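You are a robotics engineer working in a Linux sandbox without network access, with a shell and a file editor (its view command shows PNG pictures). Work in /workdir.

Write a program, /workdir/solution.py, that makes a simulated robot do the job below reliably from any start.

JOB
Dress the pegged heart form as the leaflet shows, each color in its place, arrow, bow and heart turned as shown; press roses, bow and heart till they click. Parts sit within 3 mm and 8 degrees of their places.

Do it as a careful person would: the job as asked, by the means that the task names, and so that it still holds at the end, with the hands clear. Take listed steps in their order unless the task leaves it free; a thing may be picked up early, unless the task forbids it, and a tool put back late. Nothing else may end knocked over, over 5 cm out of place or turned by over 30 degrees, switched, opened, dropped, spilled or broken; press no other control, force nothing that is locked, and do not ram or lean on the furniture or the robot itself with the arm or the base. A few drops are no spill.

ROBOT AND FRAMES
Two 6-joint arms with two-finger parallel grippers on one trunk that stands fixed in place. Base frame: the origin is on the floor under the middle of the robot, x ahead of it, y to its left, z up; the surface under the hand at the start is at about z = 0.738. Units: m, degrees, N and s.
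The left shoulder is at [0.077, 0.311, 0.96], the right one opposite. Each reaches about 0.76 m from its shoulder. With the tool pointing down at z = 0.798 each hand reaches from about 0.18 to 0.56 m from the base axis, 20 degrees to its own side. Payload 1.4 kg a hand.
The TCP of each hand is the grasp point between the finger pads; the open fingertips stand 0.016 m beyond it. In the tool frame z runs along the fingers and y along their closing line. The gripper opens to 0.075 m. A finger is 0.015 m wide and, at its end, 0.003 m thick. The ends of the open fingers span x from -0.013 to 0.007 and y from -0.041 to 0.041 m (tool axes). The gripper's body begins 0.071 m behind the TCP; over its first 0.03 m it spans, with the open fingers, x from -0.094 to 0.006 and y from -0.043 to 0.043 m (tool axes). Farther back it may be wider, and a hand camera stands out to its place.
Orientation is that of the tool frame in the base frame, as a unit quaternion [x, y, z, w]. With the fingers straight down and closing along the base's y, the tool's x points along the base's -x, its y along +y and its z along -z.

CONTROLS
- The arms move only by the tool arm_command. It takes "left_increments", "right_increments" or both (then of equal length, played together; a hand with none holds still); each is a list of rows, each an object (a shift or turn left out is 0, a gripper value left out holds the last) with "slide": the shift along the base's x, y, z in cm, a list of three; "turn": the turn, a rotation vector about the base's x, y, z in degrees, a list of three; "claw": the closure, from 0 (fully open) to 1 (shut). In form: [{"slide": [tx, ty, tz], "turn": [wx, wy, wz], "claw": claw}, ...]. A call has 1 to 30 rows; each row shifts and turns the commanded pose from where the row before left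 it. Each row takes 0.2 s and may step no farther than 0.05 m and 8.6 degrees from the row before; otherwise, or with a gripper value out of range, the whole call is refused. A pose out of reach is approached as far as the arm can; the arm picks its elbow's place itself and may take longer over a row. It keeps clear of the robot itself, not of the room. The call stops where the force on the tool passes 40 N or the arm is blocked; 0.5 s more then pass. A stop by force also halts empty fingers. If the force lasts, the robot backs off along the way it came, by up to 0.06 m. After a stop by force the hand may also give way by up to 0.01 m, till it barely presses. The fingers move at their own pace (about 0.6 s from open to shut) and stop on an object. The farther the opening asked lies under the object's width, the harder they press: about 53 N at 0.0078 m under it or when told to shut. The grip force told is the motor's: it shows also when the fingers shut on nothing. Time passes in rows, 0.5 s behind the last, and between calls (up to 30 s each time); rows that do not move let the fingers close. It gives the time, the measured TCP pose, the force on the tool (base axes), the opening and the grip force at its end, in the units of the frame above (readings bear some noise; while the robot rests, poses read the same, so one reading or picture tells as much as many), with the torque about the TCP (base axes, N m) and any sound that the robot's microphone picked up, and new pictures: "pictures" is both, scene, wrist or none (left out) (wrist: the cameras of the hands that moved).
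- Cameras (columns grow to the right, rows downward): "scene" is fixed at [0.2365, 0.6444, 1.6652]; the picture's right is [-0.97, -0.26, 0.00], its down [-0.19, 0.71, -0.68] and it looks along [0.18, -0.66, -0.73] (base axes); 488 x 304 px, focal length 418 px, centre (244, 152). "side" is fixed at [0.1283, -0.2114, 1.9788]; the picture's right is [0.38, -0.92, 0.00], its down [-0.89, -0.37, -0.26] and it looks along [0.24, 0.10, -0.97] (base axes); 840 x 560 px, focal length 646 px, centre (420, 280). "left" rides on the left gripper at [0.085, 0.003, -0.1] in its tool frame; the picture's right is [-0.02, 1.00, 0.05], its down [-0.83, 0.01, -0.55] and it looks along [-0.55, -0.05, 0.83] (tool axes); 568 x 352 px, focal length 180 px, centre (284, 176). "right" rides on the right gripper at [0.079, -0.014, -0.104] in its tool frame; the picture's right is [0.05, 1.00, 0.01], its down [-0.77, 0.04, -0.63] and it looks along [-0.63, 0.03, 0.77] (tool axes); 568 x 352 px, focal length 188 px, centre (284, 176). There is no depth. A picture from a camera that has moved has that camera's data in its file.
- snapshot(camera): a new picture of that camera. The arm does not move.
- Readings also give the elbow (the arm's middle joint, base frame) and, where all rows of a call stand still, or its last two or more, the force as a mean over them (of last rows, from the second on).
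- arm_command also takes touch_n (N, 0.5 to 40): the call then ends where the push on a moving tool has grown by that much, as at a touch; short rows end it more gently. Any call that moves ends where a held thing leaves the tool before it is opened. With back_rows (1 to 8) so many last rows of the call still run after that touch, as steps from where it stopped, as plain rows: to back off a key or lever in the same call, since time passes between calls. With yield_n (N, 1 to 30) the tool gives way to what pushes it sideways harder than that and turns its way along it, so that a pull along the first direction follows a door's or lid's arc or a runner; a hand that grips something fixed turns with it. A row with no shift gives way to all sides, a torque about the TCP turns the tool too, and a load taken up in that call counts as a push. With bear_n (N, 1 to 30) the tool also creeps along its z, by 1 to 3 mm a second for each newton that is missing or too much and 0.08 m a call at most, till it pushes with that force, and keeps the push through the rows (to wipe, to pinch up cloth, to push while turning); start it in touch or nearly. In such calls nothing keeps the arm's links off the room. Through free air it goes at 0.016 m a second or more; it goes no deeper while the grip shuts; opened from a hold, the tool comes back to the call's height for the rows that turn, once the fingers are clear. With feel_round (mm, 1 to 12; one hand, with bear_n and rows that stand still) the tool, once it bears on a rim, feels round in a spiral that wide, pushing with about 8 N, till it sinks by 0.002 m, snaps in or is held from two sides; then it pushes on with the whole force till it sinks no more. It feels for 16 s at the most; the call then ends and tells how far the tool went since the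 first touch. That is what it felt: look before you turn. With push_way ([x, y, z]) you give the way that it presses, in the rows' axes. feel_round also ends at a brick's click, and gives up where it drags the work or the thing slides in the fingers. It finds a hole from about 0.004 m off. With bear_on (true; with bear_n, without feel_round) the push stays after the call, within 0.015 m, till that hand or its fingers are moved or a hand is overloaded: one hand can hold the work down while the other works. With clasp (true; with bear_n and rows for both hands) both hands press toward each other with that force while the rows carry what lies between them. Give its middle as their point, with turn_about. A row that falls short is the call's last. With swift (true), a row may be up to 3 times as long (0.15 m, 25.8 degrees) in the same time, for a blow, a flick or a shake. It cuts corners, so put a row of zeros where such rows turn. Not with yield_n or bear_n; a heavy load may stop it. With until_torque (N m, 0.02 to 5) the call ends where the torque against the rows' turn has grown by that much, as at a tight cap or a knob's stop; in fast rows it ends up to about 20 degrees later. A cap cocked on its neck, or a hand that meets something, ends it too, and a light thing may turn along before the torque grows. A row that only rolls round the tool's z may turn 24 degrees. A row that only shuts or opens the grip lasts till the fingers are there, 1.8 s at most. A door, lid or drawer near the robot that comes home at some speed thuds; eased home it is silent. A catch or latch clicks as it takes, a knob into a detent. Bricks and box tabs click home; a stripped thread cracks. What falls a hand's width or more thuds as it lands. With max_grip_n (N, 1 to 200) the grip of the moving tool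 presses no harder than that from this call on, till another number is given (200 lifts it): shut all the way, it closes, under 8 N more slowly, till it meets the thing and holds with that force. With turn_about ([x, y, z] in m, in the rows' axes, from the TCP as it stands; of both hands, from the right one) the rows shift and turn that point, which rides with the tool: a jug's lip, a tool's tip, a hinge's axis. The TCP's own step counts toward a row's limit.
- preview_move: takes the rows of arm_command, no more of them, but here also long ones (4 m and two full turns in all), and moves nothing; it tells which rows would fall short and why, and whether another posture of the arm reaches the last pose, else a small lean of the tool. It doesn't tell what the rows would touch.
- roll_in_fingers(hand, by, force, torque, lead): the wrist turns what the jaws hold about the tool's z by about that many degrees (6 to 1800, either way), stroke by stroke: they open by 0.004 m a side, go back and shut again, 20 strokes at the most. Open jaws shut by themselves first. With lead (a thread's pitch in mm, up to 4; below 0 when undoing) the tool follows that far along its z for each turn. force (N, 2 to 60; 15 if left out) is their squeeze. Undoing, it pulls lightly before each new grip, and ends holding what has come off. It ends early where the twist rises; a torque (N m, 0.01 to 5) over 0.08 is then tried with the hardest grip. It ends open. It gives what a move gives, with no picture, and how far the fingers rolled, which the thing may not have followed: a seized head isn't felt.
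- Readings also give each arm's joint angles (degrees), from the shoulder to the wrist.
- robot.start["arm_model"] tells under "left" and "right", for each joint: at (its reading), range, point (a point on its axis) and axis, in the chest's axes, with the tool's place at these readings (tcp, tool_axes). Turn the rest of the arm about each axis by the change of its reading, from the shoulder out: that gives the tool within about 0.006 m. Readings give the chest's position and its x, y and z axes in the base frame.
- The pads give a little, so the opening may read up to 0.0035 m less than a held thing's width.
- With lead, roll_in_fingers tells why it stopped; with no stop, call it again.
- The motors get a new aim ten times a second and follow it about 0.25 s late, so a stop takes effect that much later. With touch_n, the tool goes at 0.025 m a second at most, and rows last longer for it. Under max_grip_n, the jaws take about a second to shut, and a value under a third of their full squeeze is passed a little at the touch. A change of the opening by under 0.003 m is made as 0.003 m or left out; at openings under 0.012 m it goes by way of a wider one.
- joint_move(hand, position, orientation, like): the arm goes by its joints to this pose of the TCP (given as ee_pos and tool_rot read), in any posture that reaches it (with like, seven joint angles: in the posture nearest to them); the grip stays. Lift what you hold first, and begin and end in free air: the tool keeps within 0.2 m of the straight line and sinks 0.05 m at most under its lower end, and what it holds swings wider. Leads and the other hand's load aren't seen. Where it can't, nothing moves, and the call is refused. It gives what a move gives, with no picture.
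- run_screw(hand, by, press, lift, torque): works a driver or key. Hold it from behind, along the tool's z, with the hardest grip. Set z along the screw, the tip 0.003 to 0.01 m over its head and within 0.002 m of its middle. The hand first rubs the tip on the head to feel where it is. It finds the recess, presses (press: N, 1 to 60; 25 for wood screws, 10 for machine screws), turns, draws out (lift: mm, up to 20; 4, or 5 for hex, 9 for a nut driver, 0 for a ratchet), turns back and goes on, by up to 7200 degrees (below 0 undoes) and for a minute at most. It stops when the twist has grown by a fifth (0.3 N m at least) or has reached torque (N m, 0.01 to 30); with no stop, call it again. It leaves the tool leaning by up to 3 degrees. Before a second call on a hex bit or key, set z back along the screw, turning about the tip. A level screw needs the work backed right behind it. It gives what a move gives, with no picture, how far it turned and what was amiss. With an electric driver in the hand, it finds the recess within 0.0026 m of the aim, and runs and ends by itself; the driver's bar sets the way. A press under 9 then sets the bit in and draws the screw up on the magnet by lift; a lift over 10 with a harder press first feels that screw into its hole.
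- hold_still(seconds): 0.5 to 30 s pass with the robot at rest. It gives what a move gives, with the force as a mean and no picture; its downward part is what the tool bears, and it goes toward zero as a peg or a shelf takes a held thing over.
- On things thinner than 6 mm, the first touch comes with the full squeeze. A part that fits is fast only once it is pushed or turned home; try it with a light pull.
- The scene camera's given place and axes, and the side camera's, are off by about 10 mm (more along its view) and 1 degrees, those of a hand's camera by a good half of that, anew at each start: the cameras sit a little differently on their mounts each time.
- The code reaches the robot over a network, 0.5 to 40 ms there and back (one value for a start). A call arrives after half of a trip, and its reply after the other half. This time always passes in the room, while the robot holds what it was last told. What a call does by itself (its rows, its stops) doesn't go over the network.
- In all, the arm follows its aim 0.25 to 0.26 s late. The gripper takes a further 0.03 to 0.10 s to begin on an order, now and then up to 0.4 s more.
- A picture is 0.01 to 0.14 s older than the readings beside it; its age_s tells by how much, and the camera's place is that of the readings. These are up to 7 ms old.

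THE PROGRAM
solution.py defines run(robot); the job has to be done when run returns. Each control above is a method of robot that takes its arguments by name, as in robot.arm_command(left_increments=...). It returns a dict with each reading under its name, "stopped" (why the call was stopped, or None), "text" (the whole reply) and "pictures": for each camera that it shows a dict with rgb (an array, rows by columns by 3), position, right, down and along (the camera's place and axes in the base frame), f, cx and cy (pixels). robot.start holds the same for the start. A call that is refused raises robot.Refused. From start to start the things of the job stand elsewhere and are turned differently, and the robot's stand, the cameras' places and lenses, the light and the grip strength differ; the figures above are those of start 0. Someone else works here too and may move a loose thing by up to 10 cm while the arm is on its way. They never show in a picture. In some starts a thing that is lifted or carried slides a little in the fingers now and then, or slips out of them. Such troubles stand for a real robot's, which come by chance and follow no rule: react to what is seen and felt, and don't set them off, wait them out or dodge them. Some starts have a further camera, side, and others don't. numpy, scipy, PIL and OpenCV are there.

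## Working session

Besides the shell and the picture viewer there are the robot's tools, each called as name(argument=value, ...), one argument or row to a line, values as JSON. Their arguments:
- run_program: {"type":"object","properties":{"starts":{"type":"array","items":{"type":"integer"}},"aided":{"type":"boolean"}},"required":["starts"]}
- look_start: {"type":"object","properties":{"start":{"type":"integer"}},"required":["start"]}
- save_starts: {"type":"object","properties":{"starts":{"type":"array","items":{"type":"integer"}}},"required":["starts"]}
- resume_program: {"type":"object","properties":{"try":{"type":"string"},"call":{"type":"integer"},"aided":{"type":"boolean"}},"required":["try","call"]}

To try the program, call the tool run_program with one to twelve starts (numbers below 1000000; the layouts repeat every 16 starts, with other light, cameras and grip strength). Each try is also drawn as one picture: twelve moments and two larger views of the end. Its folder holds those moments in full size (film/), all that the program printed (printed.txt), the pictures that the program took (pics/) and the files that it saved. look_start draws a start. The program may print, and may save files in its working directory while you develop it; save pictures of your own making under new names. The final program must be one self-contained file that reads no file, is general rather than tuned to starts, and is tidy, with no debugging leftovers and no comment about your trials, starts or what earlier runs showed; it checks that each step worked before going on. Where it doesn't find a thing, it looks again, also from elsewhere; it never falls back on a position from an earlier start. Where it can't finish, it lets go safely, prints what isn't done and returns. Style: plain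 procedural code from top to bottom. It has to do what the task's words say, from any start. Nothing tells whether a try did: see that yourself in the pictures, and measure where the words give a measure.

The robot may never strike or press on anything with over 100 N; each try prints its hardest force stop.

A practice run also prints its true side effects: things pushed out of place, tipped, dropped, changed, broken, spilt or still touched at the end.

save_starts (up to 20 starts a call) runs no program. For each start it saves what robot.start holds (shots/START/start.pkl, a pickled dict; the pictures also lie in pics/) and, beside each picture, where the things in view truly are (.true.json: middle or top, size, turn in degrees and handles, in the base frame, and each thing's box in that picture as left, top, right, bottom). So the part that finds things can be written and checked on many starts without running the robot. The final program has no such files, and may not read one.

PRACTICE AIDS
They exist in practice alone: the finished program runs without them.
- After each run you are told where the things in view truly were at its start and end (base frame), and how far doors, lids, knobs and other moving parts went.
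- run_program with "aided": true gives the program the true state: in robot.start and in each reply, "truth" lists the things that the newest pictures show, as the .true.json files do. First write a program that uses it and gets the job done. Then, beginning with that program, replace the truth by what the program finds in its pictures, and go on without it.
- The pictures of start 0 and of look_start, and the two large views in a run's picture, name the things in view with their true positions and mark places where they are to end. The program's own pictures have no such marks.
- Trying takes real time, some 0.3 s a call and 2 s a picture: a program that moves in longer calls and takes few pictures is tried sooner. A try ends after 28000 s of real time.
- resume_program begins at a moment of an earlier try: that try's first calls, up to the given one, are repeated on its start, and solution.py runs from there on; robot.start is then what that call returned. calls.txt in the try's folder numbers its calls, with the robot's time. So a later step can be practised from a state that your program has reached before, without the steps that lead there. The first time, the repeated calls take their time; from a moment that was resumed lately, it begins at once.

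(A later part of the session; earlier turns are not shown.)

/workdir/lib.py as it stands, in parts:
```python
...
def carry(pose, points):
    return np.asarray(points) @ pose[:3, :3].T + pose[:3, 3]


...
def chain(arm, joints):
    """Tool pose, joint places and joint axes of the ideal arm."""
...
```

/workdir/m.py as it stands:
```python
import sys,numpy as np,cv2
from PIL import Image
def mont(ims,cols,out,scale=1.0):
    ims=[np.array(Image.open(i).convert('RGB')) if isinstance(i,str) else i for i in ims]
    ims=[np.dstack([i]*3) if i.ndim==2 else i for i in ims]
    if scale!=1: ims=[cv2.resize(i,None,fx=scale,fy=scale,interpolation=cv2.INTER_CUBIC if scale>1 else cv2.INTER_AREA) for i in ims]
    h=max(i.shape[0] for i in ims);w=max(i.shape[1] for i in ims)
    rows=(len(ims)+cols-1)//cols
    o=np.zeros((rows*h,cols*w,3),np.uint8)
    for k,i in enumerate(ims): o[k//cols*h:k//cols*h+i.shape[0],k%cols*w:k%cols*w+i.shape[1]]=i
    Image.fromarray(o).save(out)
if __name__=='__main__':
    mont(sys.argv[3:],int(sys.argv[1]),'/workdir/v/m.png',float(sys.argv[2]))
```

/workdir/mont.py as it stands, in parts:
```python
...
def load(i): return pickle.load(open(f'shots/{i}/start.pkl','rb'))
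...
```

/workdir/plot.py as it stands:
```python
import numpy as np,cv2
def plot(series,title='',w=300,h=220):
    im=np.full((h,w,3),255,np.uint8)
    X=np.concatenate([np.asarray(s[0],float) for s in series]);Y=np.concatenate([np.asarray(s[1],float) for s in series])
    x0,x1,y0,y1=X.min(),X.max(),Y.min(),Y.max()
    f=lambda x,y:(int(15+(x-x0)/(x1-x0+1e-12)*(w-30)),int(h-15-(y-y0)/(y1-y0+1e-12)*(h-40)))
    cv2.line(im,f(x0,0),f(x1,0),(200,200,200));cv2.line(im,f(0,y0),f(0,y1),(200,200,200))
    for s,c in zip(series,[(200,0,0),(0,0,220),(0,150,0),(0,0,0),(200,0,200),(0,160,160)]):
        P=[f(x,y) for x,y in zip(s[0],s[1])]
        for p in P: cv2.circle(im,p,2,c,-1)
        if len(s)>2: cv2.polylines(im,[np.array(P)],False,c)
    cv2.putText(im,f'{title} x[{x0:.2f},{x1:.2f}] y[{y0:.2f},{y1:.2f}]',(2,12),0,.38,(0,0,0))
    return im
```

run_program(
  starts=[0],
  aided=true,
)

```text
start 0: the program ran to its end; ended at 33 s after 506 calls; force stops 0; side effects: none; picture: runs/006_start0/film.png
truly, at the start (base frame, m): pegged heart form middle [0.439, -0.225, 0.761], turned -104.0 degrees; cupid arrow middle [0.414, -0.603, 0.757], turned -45.0 degrees; pop-on rose middle [0.673, 0.02, 0.757], turned -16.0 degrees; pop-on rose middle [0.517, 0.12, 0.765], turned 49.0 degrees; pop-on rose middle [0.466, 0.075, 0.765], turned -39.0 degrees; pop-on rose middle [0.307, -0.019, 0.765], turned 101.0 degrees; pop-on rose middle [0.58, 0.139, 0.765], turned 92.0 degrees; pop-on rose middle [0.509, 0.004, 0.765], turned 112.0 degrees; pop-on rose middle [0.447, 0.154, 0.765], turned -172.0 degrees; pop-on rose middle [0.367, 0.056, 0.765], turned -142.0 degrees; pop-on rose middle [0.469, 0.23, 0.757], turned -117.0 degrees; pop-on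 rose middle [0.568, -0.017, 0.765], turned -125.0 degrees; pop-on rose middle [0.376, 0.142, 0.765], turned -144.0 degrees; ribbon bow middle [0.468, -0.448, 0.755], turned -119.0 degrees; pop-on heart middle [0.368, -0.436, 0.754], turned 29.0 degrees; wreath project board middle [0.436, -0.214, 0.743], turned -99.0 degrees
truly, at the end (base frame, m): pegged heart form middle [0.439, -0.225, 0.761], turned -104.0 degrees; cupid arrow middle [0.414, -0.603, 0.757], turned -45.0 degrees; pop-on rose middle [0.673, 0.02, 0.757], turned -16.0 degrees; pop-on rose middle [0.517, 0.12, 0.765], turned 49.0 degrees; pop-on rose middle [0.466, 0.075, 0.765], turned -39.0 degrees; pop-on rose middle [0.307, -0.019, 0.765], turned 101.0 degrees; pop-on rose middle [0.58, 0.139, 0.765], turned 92.0 degrees; pop-on rose middle [0.509, 0.004, 0.765], turned 112.0 degrees; pop-on rose middle [0.447, 0.154, 0.765], turned -172.0 degrees; pop-on rose middle [0.367, 0.056, 0.765], turned -142.0 degrees; pop-on rose middle [0.469, 0.23, 0.757], turned -117.0 degrees; pop-on rose middle [0.568, -0.017, 0.765], turned -125.0 degrees; pop-on rose middle [0.376, 0.142, 0.765], turned -144.0 degrees; ribbon bow middle [0.468, -0.448, 0.755], turned -119.0 degrees; pop-on heart middle [0.368, -0.436, 0.754], turned 29.0 degrees; wreath project board middle [0.436, -0.214, 0.743], turned -99.0 degrees
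```

```bash
cd /workdir; cat runs/006_start0/log.txt; cat > p1.py <<'E'
from lib import *
import pickle,re,collections
from plot import plot
from m import mont
import glob
O=pickle.load(open('runs/006_start0/probe.pkl','rb'))
C=collections.Counter(re.sub(r'[\d.]+|rows? [\d, to]+','#',t) for q,t in O)
for k,v in C.most_common(8):print(v,k)
arm=dict(base=np.array([.06,-.3,.96]))
bad=np.array(['short' in t and 'would fall' in t for q,t in O]);P=[chain(arm,q)[0] for q,t in O]
cam=np.array([carry(T,[.079,-.014,-.104]) for T in P]);tcp=np.array([T[:3,3] for T in P]);bd=np.array([carry(T,[-.044,0,-.1]) for T in P])
ims=[plot([(X[b,0],X[b,j]) for b in(bad,~bad)],n,568,352) for X,j,n in((cam,1,'cam xy'),(cam,2,'cam xz'),(bd,1,'body xy'))]
mont(ims+sorted(glob.glob('runs/006_start0/pics/*left.png'))[1:],3,'v/m.png')
E
python3 p1.py
```

```text
365 every row is in reach
104 right hand would fall short: #(#: the arm would meet the robot's body; short by # m and # degrees; no clear posture reaches the last pose from here)
9 right hand would fall short: #(#: the arm would meet the robot's body; short by # m and # degrees; no clear posture reaches the last pose from here; it does with the tool turned by [-#, #, -#] degrees about the base axes)
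8 right hand would fall short: #(#: the arm would meet the robot's body; short by # m and # degrees; no clear posture reaches the last pose from here; it does with the tool turned by [-#, #, #] degrees about the base axes)
5 right hand would fall short: #(#: the arm would meet the robot's body; short by # m and # degrees; no clear posture reaches the last pose from here; it does with the tool turned by [#, #, #] degrees about the base axes)
5 right hand would fall short: #(#: the arm would meet the robot's body; short by # m and # degrees; no clear posture reaches the last pose from here; it does with the tool turned by [#, #, -#] degrees about the base axes)
2 right hand would fall short: #(#: the arm would meet the robot's body; short by # m and # degrees; no clear posture reaches the last pose from here; it does with the tool turned by [-#, -#, -#] degrees about the base axes)
1 right hand would fall short: #(#: the arm would meet the robot's body; short by # m and # degrees; no clear posture reaches the last pose from here; it does with the tool turned by [#, -#, #] degrees about the base axes)
```

View /workdir/v/m.png

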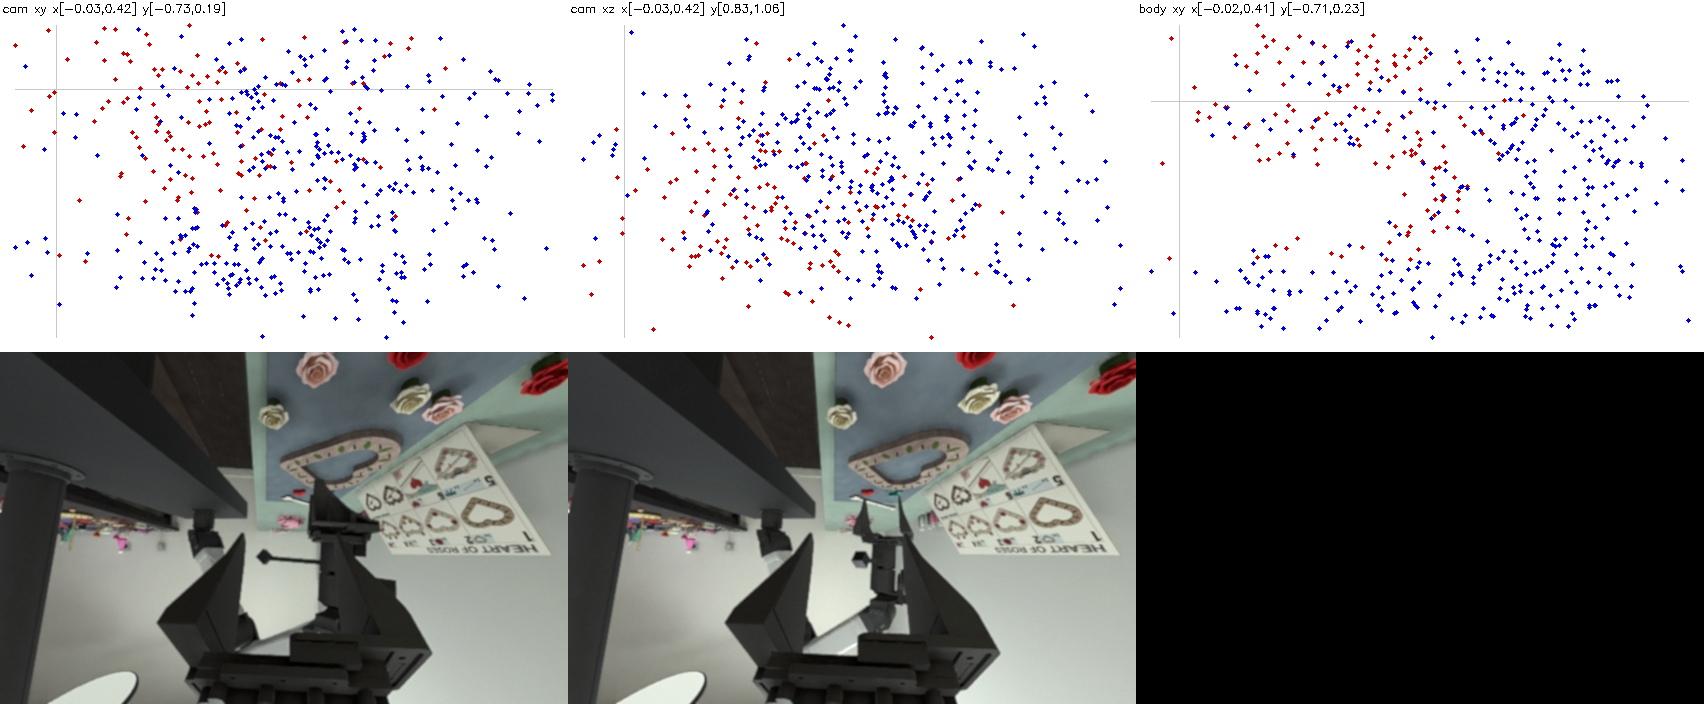

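```bash
cd /workdir && ls && cat build.py && for f in src/*.py; do echo "=== $f"; cat $f; done
```

```text
__pycache__
a1.py
build.py
c1.py
c2.py
c3.py
c4.py
dev.py
e1.py
f0.py
f1.py
f2.py
f3.py
f4.py
formavg.npy
fviews.pkl
g0.py
g1.py
g2.py
gcams.pkl
gfit.pkl
k0.py
kin.py
leaf.py
lib.py
m.py
mont.py
p1.py
pics
plot.py
runs
shots
solution.py
src
start0
tr.py
v
vis.py
wviews.pkl
import glob,sys
def source(extra=()):
    return ''.join(open(f).read() for f in sorted(glob.glob('/workdir/src/*.py'))+list(extra))
if __name__=='__main__':
    open('/workdir/lib.py','w').write(source())
    if sys.argv[1:]!=['lib']: open('/workdir/solution.py','w').write(source(sys.argv[1:]).rstrip()+'\n')
=== src/10_base.py
"""Dresses the pegged heart form with roses, arrow, bow and heart, as the leaflet shows.

Poses are 4 x 4 matrices in the base frame. Shapes are given in mm for a kit of nominal size;
the size of the kit at hand is measured.
"""
import itertools

import cv2
import numpy as np
from scipy.optimize import least_squares
from scipy.spatial.transform import Rotation

MM = 0.001
DEG = np.pi / 180
UP = np.array([0.0, 0.0, 1.0])
DOWN = np.diag([-1.0, 1.0, -1.0])
inv = np.linalg.inv
norm = np.linalg.norm


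# ---------------------------------------------------------------- geometry

def spin(axis, angle):
    """Rotation matrix about the x (0), y (1) or z (2) axis."""
    c, s = np.cos(angle), np.sin(angle)
    if axis == 0:
        return np.array([[1, 0, 0], [0, c, -s], [0, s, c]])
    if axis == 1:
        return np.array([[c, 0, s], [0, 1, 0], [-s, 0, c]])
    return np.array([[c, -s, 0], [s, c, 0], [0, 0, 1]])


def frame(point, rotation=np.eye(3)):
    pose = np.eye(4)
    pose[:3, :3] = rotation
    pose[:3, 3] = point
    return pose


def rotation_of(vector):
    return cv2.Rodrigues(np.array(vector, float))[0]


def vector_of(rotation):
    return Rotation.from_matrix(rotation).as_rotvec()


def twist(change):
    """Pose from a shift and a rotation vector."""
    return frame(change[:3], rotation_of(change[3:6]))


def nudged(pose, change):
    """The pose shifted along, and turned about its own origin round, the base axes."""
    return frame(pose[:3, 3] + change[:3], rotation_of(change[3:6]) @ pose[:3, :3])


def between(start, end):
    """The change that nudges one pose to another."""
    return np.r_[end[:3, 3] - start[:3, 3], vector_of(end[:3, :3] @ start[:3, :3].T)]


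def raised(pose, height):
    return frame(pose[:3, 3] + height * UP, pose[:3, :3])


def carry(pose, points):
    return np.asarray(points) @ pose[:3, :3].T + pose[:3, 3]


def heading(pose):
    return np.arctan2(pose[1, 0], pose[0, 0])


def lean(pose):
    return np.arccos(np.clip(pose[2, 2], -1, 1))


def wrap(angle):
    return (angle + np.pi) % (2 * np.pi) - np.pi


def unit(vectors):
    return vectors / (norm(vectors, axis=-1, keepdims=True) + 1e-12)


def jacobian(function, x, step=1e-5):
    value = function(x)
    return value, np.array([(function(x + step * e) - value) / step for e in np.eye(len(x))]).T


def circle(radius, centre=(0, 0), count=24):
    angles = np.arange(count) * 2 * np.pi / count
    return np.c_[np.cos(angles), np.sin(angles)] * radius + centre


def layers(outline, *heights):
    """Copies of a flat outline at the given heights."""
    return np.vstack([np.c_[outline, np.full(len(outline), float(z))] for z in heights])

=== src/15_shapes.py

# ---------------------------------------------------------------- the kit

# The form's frame lies in its top face, with y from the tip to the lobes. Leaves (x, y, slant) and pegs
# run anticlockwise from the tip.
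RIGHT_LEAVES = np.array([[20.1, -100.6, -31.3], [60.3, -60.4, -59.2], [99.9, -19.5, -29.6], [125.2, 28.2, -26.5],
                         [117.4, 79.4, 43.6], [77.2, 112.1, 58.0], [25.5, 109.5, -52.4]])
LEAVES = np.vstack([RIGHT_LEAVES, RIGHT_LEAVES[::-1] * [-1, 1, -1]])
RIGHT_PEGS = np.array([[0, -120.6], [40.2, -80.4], [80.4, -40.2], [119.3, 1.1], [131.2, 55.3], [103.6, 103.5],
                       [50.8, 120.8], [0, 98.4]])
PEGS = np.vstack([RIGHT_PEGS, RIGHT_PEGS[6:0:-1] * [-1, 1]])
PEG_RADIUS, PEG_HEIGHT, FORM_HEIGHT = 2.5, 10, 20
LOBE_CENTRE, LOBE_RADIUS, HALF_BAND = np.array([54.9, 43.4]), 77.1, 22.0


def band_line(offset, sweep=115, length=0.98):
    """Points and outward normals along the form's band, that far outside its middle line."""
    angles = np.linspace(-45, sweep, 16) * DEG
    normals = np.c_[np.cos(angles), np.sin(angles)]
    points = LOBE_CENTRE + normals * (LOBE_RADIUS + offset)
    run = np.linspace(0.05, length, 14)[:, None] * (LOBE_CENTRE[0] + LOBE_RADIUS * normals[0, 0])
    points, normals = np.vstack([points, points[0] - run]), np.vstack([normals, normals[0] + 0 * run])
    return np.vstack([points, points * [-1, 1]]), np.vstack([normals, normals * [-1, 1]])


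def form_edges():
    """The edges in the form's top face: for each kind its map's name, points and outward normals."""
    t = np.linspace(-0.75, 0.75, 6)
    points, normals = [], []
    for (x, y, slant), side in itertools.product(LEAVES, (1, -1)):
        turn = spin(2, slant * DEG)[:2, :2]
        points.append(np.c_[16.5 * t, side * 7 * (1 - t * t)] @ turn.T + [x, y])
        normals.append(unit(np.c_[14 * t / 16.5, side + 0 * t]) @ turn.T)
    outer, inner = band_line(HALF_BAND), band_line(-HALF_BAND, 125, 0.85)
    return [("green", layers(np.vstack(points), 0), layers(np.vstack(normals), 0)),
            ("warm", layers(np.vstack([outer[0], inner[0]]), 0), layers(np.vstack([outer[1], -inner[1]]), 0))]


FORM_EDGES = form_edges()

=== src/20_arm.py

# ---------------------------------------------------------------- arms

LINKS = np.array([[0, 0, 0], [20, 0, 0], [0, 0, 264], [245, 0, 60], [0, 0, -74], [0, 0, 0]]) * MM
AXES = (2, 1, 1, 1, 0, 2)
WRIST_TO_TCP = np.array([44, 0, 166.3]) * MM
LOWEST = np.array([-140, -88, -72, -178, -88, -118]) * DEG
HIGHEST = np.array([140, 118, 85, -2, 88, 118]) * DEG
FRICTION = np.array([0.35, 1.05, 1.1, 0.8, 0.5, 0.6]) * DEG        # by how much a joint trails its aim
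BACKLASH = np.array([0.17, 0.09, 0.03, 0.05, 0.12, 0.07]) * DEG    # by how much a link trails its motor
FLEX = np.array([0, 0.06, 0.15, 0.3, 0.17, 0]) * DEG               # per N m of the arm's own weight
OPENING = 75 * MM


def chain(arm, joints):
    """Tool pose, joint places and joint axes of the ideal arm."""
    point, rotation, places, axes = arm["base"], np.eye(3), [], []
    for link, axis, angle in zip(LINKS, AXES, joints):
        point = point + rotation @ link
        rotation = rotation @ spin(axis, angle)
        places.append(point)
        axes.append(rotation[:, axis])
    rotation = rotation @ DOWN
    return frame(point + rotation @ WRIST_TO_TCP, rotation), np.array(places), np.array(axes)


def stance_of(arm, pose):
    """A tool pose as the arm's swing, the wrist's reach and height, and its pitch, yaw and roll."""
    wrist = pose[:3, 3] - pose[:3, :3] @ WRIST_TO_TCP - arm["base"]
    swing = np.arctan2(wrist[1], wrist[0])
    m = spin(2, -swing) @ pose[:3, :3] @ DOWN
    pitch = np.arctan2(m[0, 2], m[2, 2])
    reach = np.hypot(wrist[0], wrist[1]) - LINKS[1, 0] - LINKS[4, 2] * np.sin(pitch)
    height = wrist[2] - LINKS[4, 2] * np.cos(pitch)
    return np.array([swing, reach, height, pitch, -np.arcsin(np.clip(m[1, 2], -1, 1)), np.arctan2(m[1, 0], m[1, 1])])


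def joints_of(stance):
    """Joint angles of a stance; out of reach, those of the arm stretched toward it."""
    swing, reach, height, pitch, yaw, roll = stance
    upper, fore = LINKS[2, 2], np.hypot(LINKS[3, 0], LINKS[3, 2])
    bend = np.arccos(np.clip((reach ** 2 + height ** 2 - upper ** 2 - fore ** 2) / (2 * upper * fore), -1, 1))
    shoulder = np.arctan2(reach, height) - np.arctan2(fore * np.sin(bend), upper + fore * np.cos(bend))
    elbow = bend - np.arctan2(LINKS[3, 0], LINKS[3, 2])
    return np.array([swing, shoulder, elbow, pitch - shoulder - elbow, yaw, roll])


def joint_room(joints):
    """How far the joint nearest to an end of its range is from it."""
    return min((joints - LOWEST).min(), (HIGHEST - joints).min())


def weight_torques(arm, joints):
    pose, places, axes = chain(arm, joints)
    middles = np.vstack([(places[1:4] + places[2:5]) / 2, places[4] + 0.055 * pose[:3, 2]])
    borne = np.array([1.3, 1.0, 0.45, 1.0]) * 9.8 * (np.arange(6)[:, None] <= np.array([1, 2, 3, 5]))
    lever = borne @ middles - borne.sum(1)[:, None] * places
    return axes[:, 1] * lever[:, 0] - axes[:, 0] * lever[:, 1]


def joint_errors(arm, joints, slack, errors):
    return errors[:6] + (FLEX + np.r_[0, errors[9:13], 0]) * weight_torques(arm, joints) - BACKLASH * slack


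def true_pose(arm, joints, slack=0.0, errors=None):
    """Where the tool truly is at these readings, by the arm's measured errors."""
    errors = arm["errors"] if errors is None else errors
    pose = chain(arm, joints + joint_errors(arm, joints, slack, errors))[0]
    pose[:3, 3] += errors[6:9]
    return pose


def readings_for(arm, pose):
    """The joint readings at which the tool truly has this pose."""
    joints = joints_of(stance_of(arm, frame(pose[:3, 3] - arm["errors"][6:9], pose[:3, :3])))
    return joints - joint_errors(arm, joints, 0.0, arm["errors"])


def motion_matrix(arm, joints, point):
    """Shift of a point that rides with the tool, and the tool's turn, for a turn of each joint."""
    _, places, axes = chain(arm, joints)
    return np.vstack([np.cross(axes, point - places).T, axes.T])


def take_readings(arm, reply):
    name = arm["name"]
    signs = [-1, 1, 1, 1, 1, 1] if name == "left" else [1, 1, 1, 1, -1, -1]
    joints = (np.delete(reply[name + "_joint angles"], 2) - [0, 0, 90, 90, 90, 0]) * DEG * signs
    read = frame(reply[name + "_ee_pos"], Rotation.from_quat(reply[name + "_tool_rot"]).as_matrix())
    pose = chain(arm, joints)[0]
    weights = np.repeat([5.0, 0.5], 3)
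    system = np.vstack([weights[:, None] * motion_matrix(arm, joints, pose[:3, 3]), np.eye(6)])
    joints = joints + np.linalg.lstsq(system, np.r_[weights * between(pose, read), np.zeros(6)], rcond=None)[0]
    arm["slack"] = np.clip(arm["slack"] + (joints - arm.get("joints", joints)) / BACKLASH, -1, 1)
    arm.update(joints=joints, width=reply[name + "_gripper_width"], force=np.array(reply[name + "_ft_force"]))
    arm["pose"] = true_pose(arm, joints, arm["slack"])
    arm["picture"] = reply.get("pictures", {}).get(name)
    arm["clicks"] += "click" in reply["text"].lower()


def new_arm(robot, name):
    start = robot.start
    foot = start["arm_model"][name]["point"][0]
    arm = dict(robot=robot, name=name, side=1 if name == "left" else -1, errors=np.zeros(13), slack=np.zeros(6),
               base=np.array(start["chest position"]) + [foot[0], foot[1], 0], clicks=0, load=None)
    take_readings(arm, start)
    picture = arm["picture"]
    axes = Rotation.from_matrix(np.array([picture["right"], picture["down"], picture["along"]]).T).as_matrix()
    arm["mount"] = inv(chain(arm, arm["joints"])[0]) @ frame(picture["position"], axes)
    arm["aim"] = arm["joints"].copy()
    return arm


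def rows_for(arm, aims):
    """Rows that take the commanded pose through these joint aims."""
    rows, last = [], arm["aim"]
    for aim in aims:
        for count in itertools.count(1):
            poses = [chain(arm, last + (aim - last) * i / count)[0] for i in range(count + 1)]
            steps = [between(a, b) for a, b in zip(poses, poses[1:])]
            if all(norm(step[:3]) < 0.048 and norm(step[3:]) < 8.4 * DEG for step in steps):
                break
        rows += [dict(slide=(step[:3] * 100).tolist(), turn=(step[3:] / DEG).tolist()) for step in steps]
        last = aim
    return rows


def command(arm, aims, width=None, rest=0, picture=False, **options):
    """Plays joint aims, then rests for some rows. Tells why the robot stopped, if it did."""
    aims = [np.clip(aim, LOWEST + 0.3 * DEG, HIGHEST - 0.3 * DEG) for aim in aims]
    rows = rows_for(arm, aims) + [{} for _ in range(rest)]
    if width is not None:
        rows[0]["claw"] = float(np.clip(1 - width / OPENING, 0, 1))
    for first in range(0, len(rows), 30):
        if picture and first + 30 >= len(rows):
            options["pictures"] = "wrist"
        reply = arm["robot"].arm_command(**{arm["name"] + "_increments": rows[first:first + 30]}, **options)
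        take_readings(arm, reply)
        if reply["stopped"]:
            arm["aim"] = arm["joints"].copy()
            arm["aim lost"] = True
            return reply["stopped"]
    if aims:
        arm["aim"] = aims[-1]
    return None


def reset_aim(arm):
    """Makes the commanded pose known again after a stop or a detour. Needs free air."""
    aim = np.clip(arm["joints"], LOWEST + DEG, HIGHEST - DEG)
    pose = chain(arm, aim)[0]
    try:
        take_readings(arm, arm["robot"].joint_move(hand=arm["name"], position=pose[:3, 3].tolist(),
                                                   orientation=Rotation.from_matrix(pose[:3, :3]).as_quat().tolist()))
        arm["aim lost"] = False
    except arm["robot"].Refused:
        arm["aim lost"] = True
    arm["aim"] = aim


def follow(arm, path, **options):
    """Goes through joint readings, aiming each joint ahead by what its friction holds back."""
    aims, last, lead = [], arm["joints"], np.clip(arm["aim"] - arm["joints"], -FRICTION, FRICTION)
    for joints in path:
        lead = np.where(np.abs(joints - last) > 0.05 * DEG, FRICTION * np.sign(joints - last), 0.8 * lead)
        aims.append(joints + lead)
        last = joints
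    return command(arm, aims, **options)


def glide(arm, goal, step=0.012, **options):
    """Takes the tool along a straight line."""
    start = arm["pose"]
    change = between(start, goal)
    count = int(max(norm(change[:3]) / step, norm(change[3:]) / (5 * DEG))) + 1
    return follow(arm, [readings_for(arm, nudged(start, change * (i + 1) / count)) for i in range(count)], **options)

=== src/30_vision.py

# ---------------------------------------------------------------- pictures

def project(view, points, camera=None):
    camera = view["camera"] if camera is None else camera
    local = (np.asarray(points) - camera[:3, 3]) @ camera[:3, :3]
    return local[..., :2] / np.maximum(local[..., 2:], 5 * MM) * view["f"] + view["centre"]


def rays(view, pixels):
    flat = (np.asarray(pixels, float) - view["centre"]) / view["f"]
    return np.concatenate([flat, np.ones_like(flat[..., :1])], -1) @ view["camera"][:3, :3].T


def on_level(view, pixels, height):
    """Where the rays through these pixels meet a level plane."""
    eye, ways = view["camera"][:3, 3], rays(view, pixels)
    return eye + ways * (height - eye[2]) / np.minimum(ways[..., 2:], -1e-3)


def sample(image, pixels):
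    """The image's values at these pixels; zero outside it."""
    pixels = np.asarray(pixels, np.float32)
    if not pixels.size:
        return np.zeros(pixels.shape[:-1] + image.shape[2:])
    values = cv2.remap(image, pixels.reshape(len(pixels), -1, 2), None, cv2.INTER_LINEAR)
    return values.reshape(pixels.shape[:-1] + image.shape[2:])
< truncated lines 395-404 >
...margin + 1,) * 2, np.uint8)) > 0


def gripper_pieces(arm):
    """The gripper as convex pieces in the tool frame."""
    half = arm["width"] / MM / 2
    tip = np.array([[8, 0, 14], [8, 2, 14], [-8, 0, 15], [-45, 0, -31], [8, 7, -15], [8, 0, -23]])
    root = np.array([[8, 7, -15], [8, 0, -15], [8, 25, -55], [8, 25, -72], [8, 0, -72], [-45, 0, -31],
                     [-68, 0, -65], [-68, 25, -72]])
    pieces = [(piece + [0, half, 0]) * [1, side, 1] for piece in (tip, root) for side in (1, -1)]
    pieces.append(np.array(list(itertools.product((7, -20), (-22 - half, 38 - half), (-65, -78)))))
    pieces.append(np.array(list(itertools.product((-6, -80), (-52, 52), (-71, -113)))
                           + list(itertools.product((-14, -80), (-32, 32), (-170,)))))
    return [piece * [1, -arm["side"], 1] * MM for piece in pieces]


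def place_view(view, arm):
    """Sets the camera's pose, and the part of the picture that the gripper leaves free."""
    view["tool"] = true_pose(arm, view["joints"], view["slack"])
    view["camera"] = view["tool"] @ arm["mount"]
    free = ~cover(view, [carry(view["tool"], piece) for piece in view["gripper"]], 2)
    view["free"] = np.pad(free[2:-2, 2:-2], 2).astype(np.float32)


def look(arm):
    """The hand camera's picture at the present pose."""
    if arm["picture"] is None:
        command(arm, [], rest=1, picture=True)
    picture, arm["picture"] = arm["picture"], None
    view = dict(rgb=picture["rgb"], f=picture["f"], centre=np.array([picture["cx"], picture["cy"]]) - 0.5,
                hand=arm["name"], joints=arm["joints"], slack=arm["slack"], width=arm["width"],
                gripper=gripper_pieces(arm), balance=arm.setdefault("balance", np.ones(3, np.float32)), maps={})
    place_view(view, arm)
    return view


TINTS = {"green": (-0.6, 1, -0.4), "warm": (1, 0, -1), "red": (1, -0.5, -0.5), "teal": (-1, 0.6, 0.4)}


def tint(view, name):
    """Map of how strongly each pixel has a colour, whatever the brightness of the light."""
    if name not in view["maps"]:
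        rgb = cv2.GaussianBlur(view["rgb"] * view["balance"], (0, 0), 0.6)
        grey = rgb.mean(2)
        if name == "dark":
            values = -np.log(grey + 40)
        elif name == "dark green":
            values = tint(view, "green") - 0.5 * grey / (cv2.GaussianBlur(grey, (0, 0), 8) + 10)
        elif name == "pale":
            values = tint(view, "red") + 0.5 * grey / (cv2.GaussianBlur(grey, (0, 0), 12) + 10)
        else:
            values = rgb @ np.float32(TINTS[name]) / (cv2.GaussianBlur(grey, (0, 0), 4) + 10)
        view["maps"][name] = values.astype(np.float32)
    return view["maps"][name]


def find_edges(view, name, pixels, normals, reach):
    """Along each normal, the pixel where the map falls most steeply, and by how much it falls."""
    if not len(pixels):
        return pixels, np.zeros(0)
    offsets = np.arange(-reach - 1.5, reach + 1.6, 0.5)
    values = sample(tint(view, name), pixels[:, None] + offsets[:, None] * normals[:, None])
    falls, offsets = (values[:, :-4] + values[:, 1:-3] - values[:, 3:-1] - values[:, 4:]) / 2, offsets[2:-2]
    peaks = (falls[:, 1:-1] >= falls[:, :-2]) & (falls[:, 1:-1] >= falls[:, 2:])
    best = np.argmax(peaks * falls[:, 1:-1] * (1 - 0.4 * (offsets[1:-1] / (reach + 0.5)) ** 2), 1)
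    each = np.arange(len(best))
    before, at, after = falls[each, best], falls[each, best + 1], falls[each, best + 2]
    offset = offsets[best + 1] + np.clip(0.25 * (after - before) / np.maximum(2 * at - before - after, 1e-9), -0.5, 0.5)
    return pixels + offset[:, None] * normals, at * peaks[each, best]


def picture_normals(view, points, tangents):
    """Pixels of edge points, and there the direction to the right of the edge."""
    pixels = project(view, points)
    along = unit(project(view, points + 0.1 * MM * unit(tangents)) - pixels)
    return pixels, np.c_[-along[:, 1], along[:, 0]]


def robust_step(misses, x, spread, noise):
    """Improves x so that the misses (pixels) vanish, disregarding outliers; x is held to zero by its spread.

    Gives x and the information matrix of the misses."""
    value, slope = jacobian(misses, x)
    slope, scaled, step = slope * spread, x / spread, np.zeros(len(x))
    for width in (4 * noise, 2 * noise, noise, noise):
        weights = 1 / (width ** 2 + (value + slope @ step) ** 2)
        information = slope.T @ (weights[:, None] * slope)
        step = -np.linalg.solve(information + np.eye(len(x)), slope.T @ (weights * value) + scaled)
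    return x + step * spread, information / np.outer(spread, spread)


def silhouette(view, pieces, pose, spacing=2.0):
    """Points on the visible outline of convex pieces: for each piece its map's name, the points, their normals."""
    hulls = []
    for name, corners in pieces:
        placed = carry(pose, corners)
        depth = (placed - view["camera"][:3, 3]) @ view["camera"][:3, 2]
        if depth.min() > 0.02:
            pixels = project(view, placed)
            order = cv2.convexHull(pixels.astype(np.float32), returnPoints=False)[:, 0]
            sides = np.roll(pixels[order], -1, 0) - pixels[order]
            hulls.append(dict(name=name, corners=corners[order], pixels=pixels[order], lengths=norm(sides, axis=1),
                              normals=unit(np.c_[sides[:, 1], -sides[:, 0]]),
                              distance=norm(placed.mean(0) - view["camera"][:3, 3])))
    outlines = []
    for hull in hulls:
        ends = np.cumsum(hull["lengths"])
        along = np.arange(spacing / 2, ends[-1], max(spacing, ends[-1] / 150))
        side = np.searchsorted(ends, along)
        share = ((ends[side] - along) / hull["lengths"][side])[:, None]
        points = share * hull["corners"][side] + (1 - share) * np.roll(hull["corners"], -1, 0)[side]
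        normals = hull["normals"][side]
        outside = project(view, carry(pose, points)) + 1.5 * normals
        seen = np.ones(len(points), bool)
        for other in hulls:
            if other is not hull and (other["name"] == hull["name"] or other["distance"] < hull["distance"]):
                seen &= (outside @ other["normals"].T - (other["pixels"] * other["normals"]).sum(1)).max(1) > 0
        outlines.append((hull["name"], points[seen], normals[seen]))
    return outlines

=== src/40_calib.py

# ---------------------------------------------------------------- measuring the robot against the form

# Outline of the right hand's shut fingers, and of the slide that rides with the first, in the tool frame.
FINGER_LINES = [
    (-1, [[6.3, -23.2, -70.8], [7.1, -22.6, -55.1], [8.7, -20.5, -50.9], [8.4, -6.0, -16.0], [8.1, -4.4, -6.0],
          [8.2, -1.3, 10.8], [6.2, 0.5, 13.0]], 0),
    (1, [[6.1, 0.4, 13.3], [7.9, 1.9, 10.9], [7.8, 4.9, -6.0], [7.9, 6.6, -15.6], [8.1, 21.4, -51.4],
         [7.9, 23.6, -56.5], [7.7, 23.8, -63.2]], 0),
    (-1, [[6.2, 0.5, 13.0], [-7.8, 0.2, 13.1], [-37.8, -0.1, -34.9]], 60),
    (1, [[-45.1, 2.1, -30.7], [-6.1, 0.5, 13.8], [6.1, 0.4, 13.3]], 60),
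    (-1, [[6.8, 4.4, -65.4], [6.7, 34.4, -65.7]], 60)]


def finger_edges(arm, width):
    """Points on the fingers' outline at this opening, and the outline's direction there."""
    points, tangents = [], []
    for side, corners, seen_from in FINGER_LINES:
        corners = np.array(corners) + [0, side * width / MM / 2, 0]
        for a, b in zip(corners, corners[1:]) if width >= (seen_from - 5) * MM else ():
            count = int(np.clip(norm(b - a) / 3, 2, 8))
            points += [a + (b - a) * (i + 0.5) / count for i in range(count)]
            tangents += [b - a] * count
    mirror = np.array([1, -arm["side"], 1]) * MM
    return points * mirror, tangents * mirror * arm["side"]


def measure_mount(arm, views):
    """Finds how the camera sits on the hand from the fingers' outline, open and shut."""
    blends = []
    for group in ([v for v in views if v["width"] > 0.07], [v for v in views if v["width"] < 0.003]):
        if group:
            blends.append(dict(group[0], rgb=np.mean([v["rgb"] for v in group], 0, np.float32), maps={},
                               width=np.mean([v["width"] for v in group])))
    change, spread = np.zeros(6), np.array([4 * MM, 4 * MM, 10 * MM, 0.7 * DEG, 0.7 * DEG, 0.7 * DEG])
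    for reach in (30, 20, 12, 12, 6, 3, 2, 2):
        matches = []
        for view in blends:
            view["camera"] = arm["mount"] @ twist(change)
            points, tangents = finger_edges(arm, view["width"])
            pixels, normals = picture_normals(view, points, tangents)
            found, fall = find_edges(view, "dark", pixels, normals, reach)
            matches.append((view, points, found, normals * (fall > 0.12)[:, None]))

        def misses(x):
            return np.concatenate([((project(view, points, arm["mount"] @ twist(x)) - found) * normals).sum(1)
                                   for view, points, found, normals in matches])
        change = robust_step(misses, change, spread, max(0.3, reach / 6))[0]
    arm["mount"] = arm["mount"] @ twist(change)


def spot_form(view, height):
    """Searches a picture for the ring of leaves. Gives the pose of a form of nominal size, or None."""
    green = tint(view, "green")
    blobs = (green - cv2.blur(green, (25, 25)) > 0.07) & (view["free"] > 0) & (green > 0.12)
    _, _, stats, centres = cv2.connectedComponentsWithStats(blobs.astype(np.uint8), connectivity=4)
    ways = on_level(view, centres, height) - view["camera"][:3, 3]
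    areas = stats[:, 4] * (ways @ view["camera"][:3, 2]) ** 3 / view["f"] ** 2 / np.abs(ways[:, 2]) / MM ** 2
    likely = (areas > 110) & (areas < 650) & (stats[:, 4] > 6) & (norm(ways, axis=1) < 0.65)
    centres, spots = centres[likely], (ways[likely] + view["camera"][:3, 3])[:, :2] @ [1, 1j]
    leaves = layers(LEAVES[:, :2], 0) * MM
    ring, guesses = leaves[:, :2] @ [1, 1j], []
    for (a, b), skip in itertools.product(itertools.permutations(spots, 2), (1, 2)):
        if 0.04 * skip < abs(b - a) < 0.08 * skip:
            turn = (b - a) / (np.roll(ring, -skip) - ring)
            gaps = np.abs((a + turn[:, None] * (ring - ring[:, None]))[..., None] - spots)
            scores = np.exp(-(gaps.min(2) / 0.014) ** 2).sum(1) * (np.abs(np.log(np.abs(turn))) < 0.3)
            guesses += [(scores[i], gaps[i]) for i in np.argsort(-scores)[:2]]
    best, best_score = None, 6.0
    for _, gaps in sorted(guesses, key=lambda guess: -guess[0])[:12]:
        paired, partner = gaps.min(1) < 0.015, gaps.argmin(1)
        if paired.sum() < 4:
            continue
        turn, middle = np.linalg.lstsq(np.c_[ring, np.ones(14)][paired], spots[partner[paired]], rcond=None)[0]
        pose, change = frame([middle.real, middle.imag, height], spin(2, np.angle(turn))), np.zeros(6)
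        for _ in range(4):
            def misses(x):
                return (project(view, carry(nudged(pose, x), leaves)) - centres[partner])[paired].ravel()
            change = robust_step(misses, change, np.repeat([0.04, 0.1], 3), 1.5)[0]
            gaps = norm(project(view, carry(nudged(pose, change), leaves))[:, None] - centres, axis=2)
            paired, partner = gaps.min(1) < 5, gaps.argmin(1)
        score = np.exp(-(gaps.min(1) / 2.5) ** 2).sum()
        if score > best_score and lean(nudged(pose, change)) < 15 * DEG:
            best, best_score = nudged(pose, change), score
    return best


def fit_form(view, pose, scale, spread, reaches, free=None):
    """Lays the form's edges on a picture, by moving the camera against it.

    Gives the form's pose, the information matrix of the camera's pose, and how many edge points fit of how many."""
    free = view["free"] if free is None else free
    camera, change = inv(pose) @ view["camera"], np.zeros(6)
    for reach in reaches:
        local, matches, tried = dict(view, camera=camera @ twist(change)), [], 0
        for name, points, outward in FORM_EDGES:
            points = points * scale * MM
            pixels, normals = picture_normals(local, points, np.cross(UP, outward))
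            seen = sample(free, pixels[:, None])[:, 0] > 0.9
            if name == "warm":
                seen &= ((local["camera"][:3, 3] - points) * outward).sum(1) < 0
            found, fall = find_edges(view, name, pixels, normals, reach)
            matches.append(np.c_[points, found, normals][seen & (fall > 0.07)])
            tried += seen.sum()
        points, found, normals = np.hsplit(np.vstack(matches), [3, 5])

        def misses(x):
            return ((project(view, points, camera @ twist(x)) - found) * normals).sum(1)
        change, information = robust_step(misses, change, spread, max(0.4, reach / 5))
    return view["camera"] @ inv(camera @ twist(change)), information, (np.abs(misses(change)) < 0.7).sum(), tried


def sight_form(view, world):
    """Notes in a view where its picture shows the form, taking the form to be of nominal size."""
    loose = np.repeat([0.03, 0.1], 3)
    guess = spot_form(view, world["form"][2, 3])
    if guess is not None:
        pose, information, fitting, tried = fit_form(view, guess, 1.0, loose, (4, 2, 1.5))
        if fitting >= max(60, 0.6 * tried):
            doubt = 2 * inv(information + np.diag(loose ** -2)) + np.diag(np.repeat([0.5 * MM, 0.06 * DEG], 3) ** 2)
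            view["sighting"] = (inv(pose) @ view["camera"], np.linalg.cholesky(inv(doubt)).T)
    return "sighting" in view


def calibrate(world, views):
    """Finds the form's pose and size and both arms' errors from all pictures that show the form."""
    arms, seen = world["arms"], [view for view in views if "sighting" in view]
    spread = np.r_[np.array([1, 1, 1.5, 3, 2, 4]) * DEG, [8 * MM] * 3, np.array([0.03, 0.12, 0.18, 0.1]) * DEG]
    guess = seen[-1]["camera"] @ inv(seen[-1]["sighting"][0])

    def unpack(x):
        form = frame(guess[:3, 3] + 0.1 * x[:3], spin(2, heading(guess) + x[3]))
        return form, 1 + 0.06 * x[4], {"left": x[5:18] * spread, "right": x[18:] * spread}

    def misses(x):
        form, scale, errors = unpack(x)
        rows = [x]
        for view in seen:
            arm, (camera, weights) = arms[view["hand"]], view["sighting"]
            by_joints = true_pose(arm, view["joints"], view["slack"], errors[arm["name"]]) @ arm["mount"]
            off = inv(form @ frame(camera[:3, 3] * scale, camera[:3, :3])) @ by_joints
            miss = weights @ np.r_[off[:3, 3], off[2, 1], off[0, 2], off[1, 0]]
            rows.append(miss / (1 + miss @ miss / 50) ** 0.25)
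        return np.concatenate(rows)
    result = least_squares(misses, np.zeros(31), method="lm", ftol=1e-4)
    world["form"], world["scale"], errors = unpack(result.x)
    world["board"] = world["form"][2, 3] - FORM_HEIGHT * MM * world["scale"]
    for name, arm in arms.items():
        arm["errors"] = errors[name]
        arm["pose"] = true_pose(arm, arm["joints"], arm["slack"])
    for view in views:
        place_view(view, arms[view["hand"]])
    return np.median(np.abs(result.fun[31:]))
```

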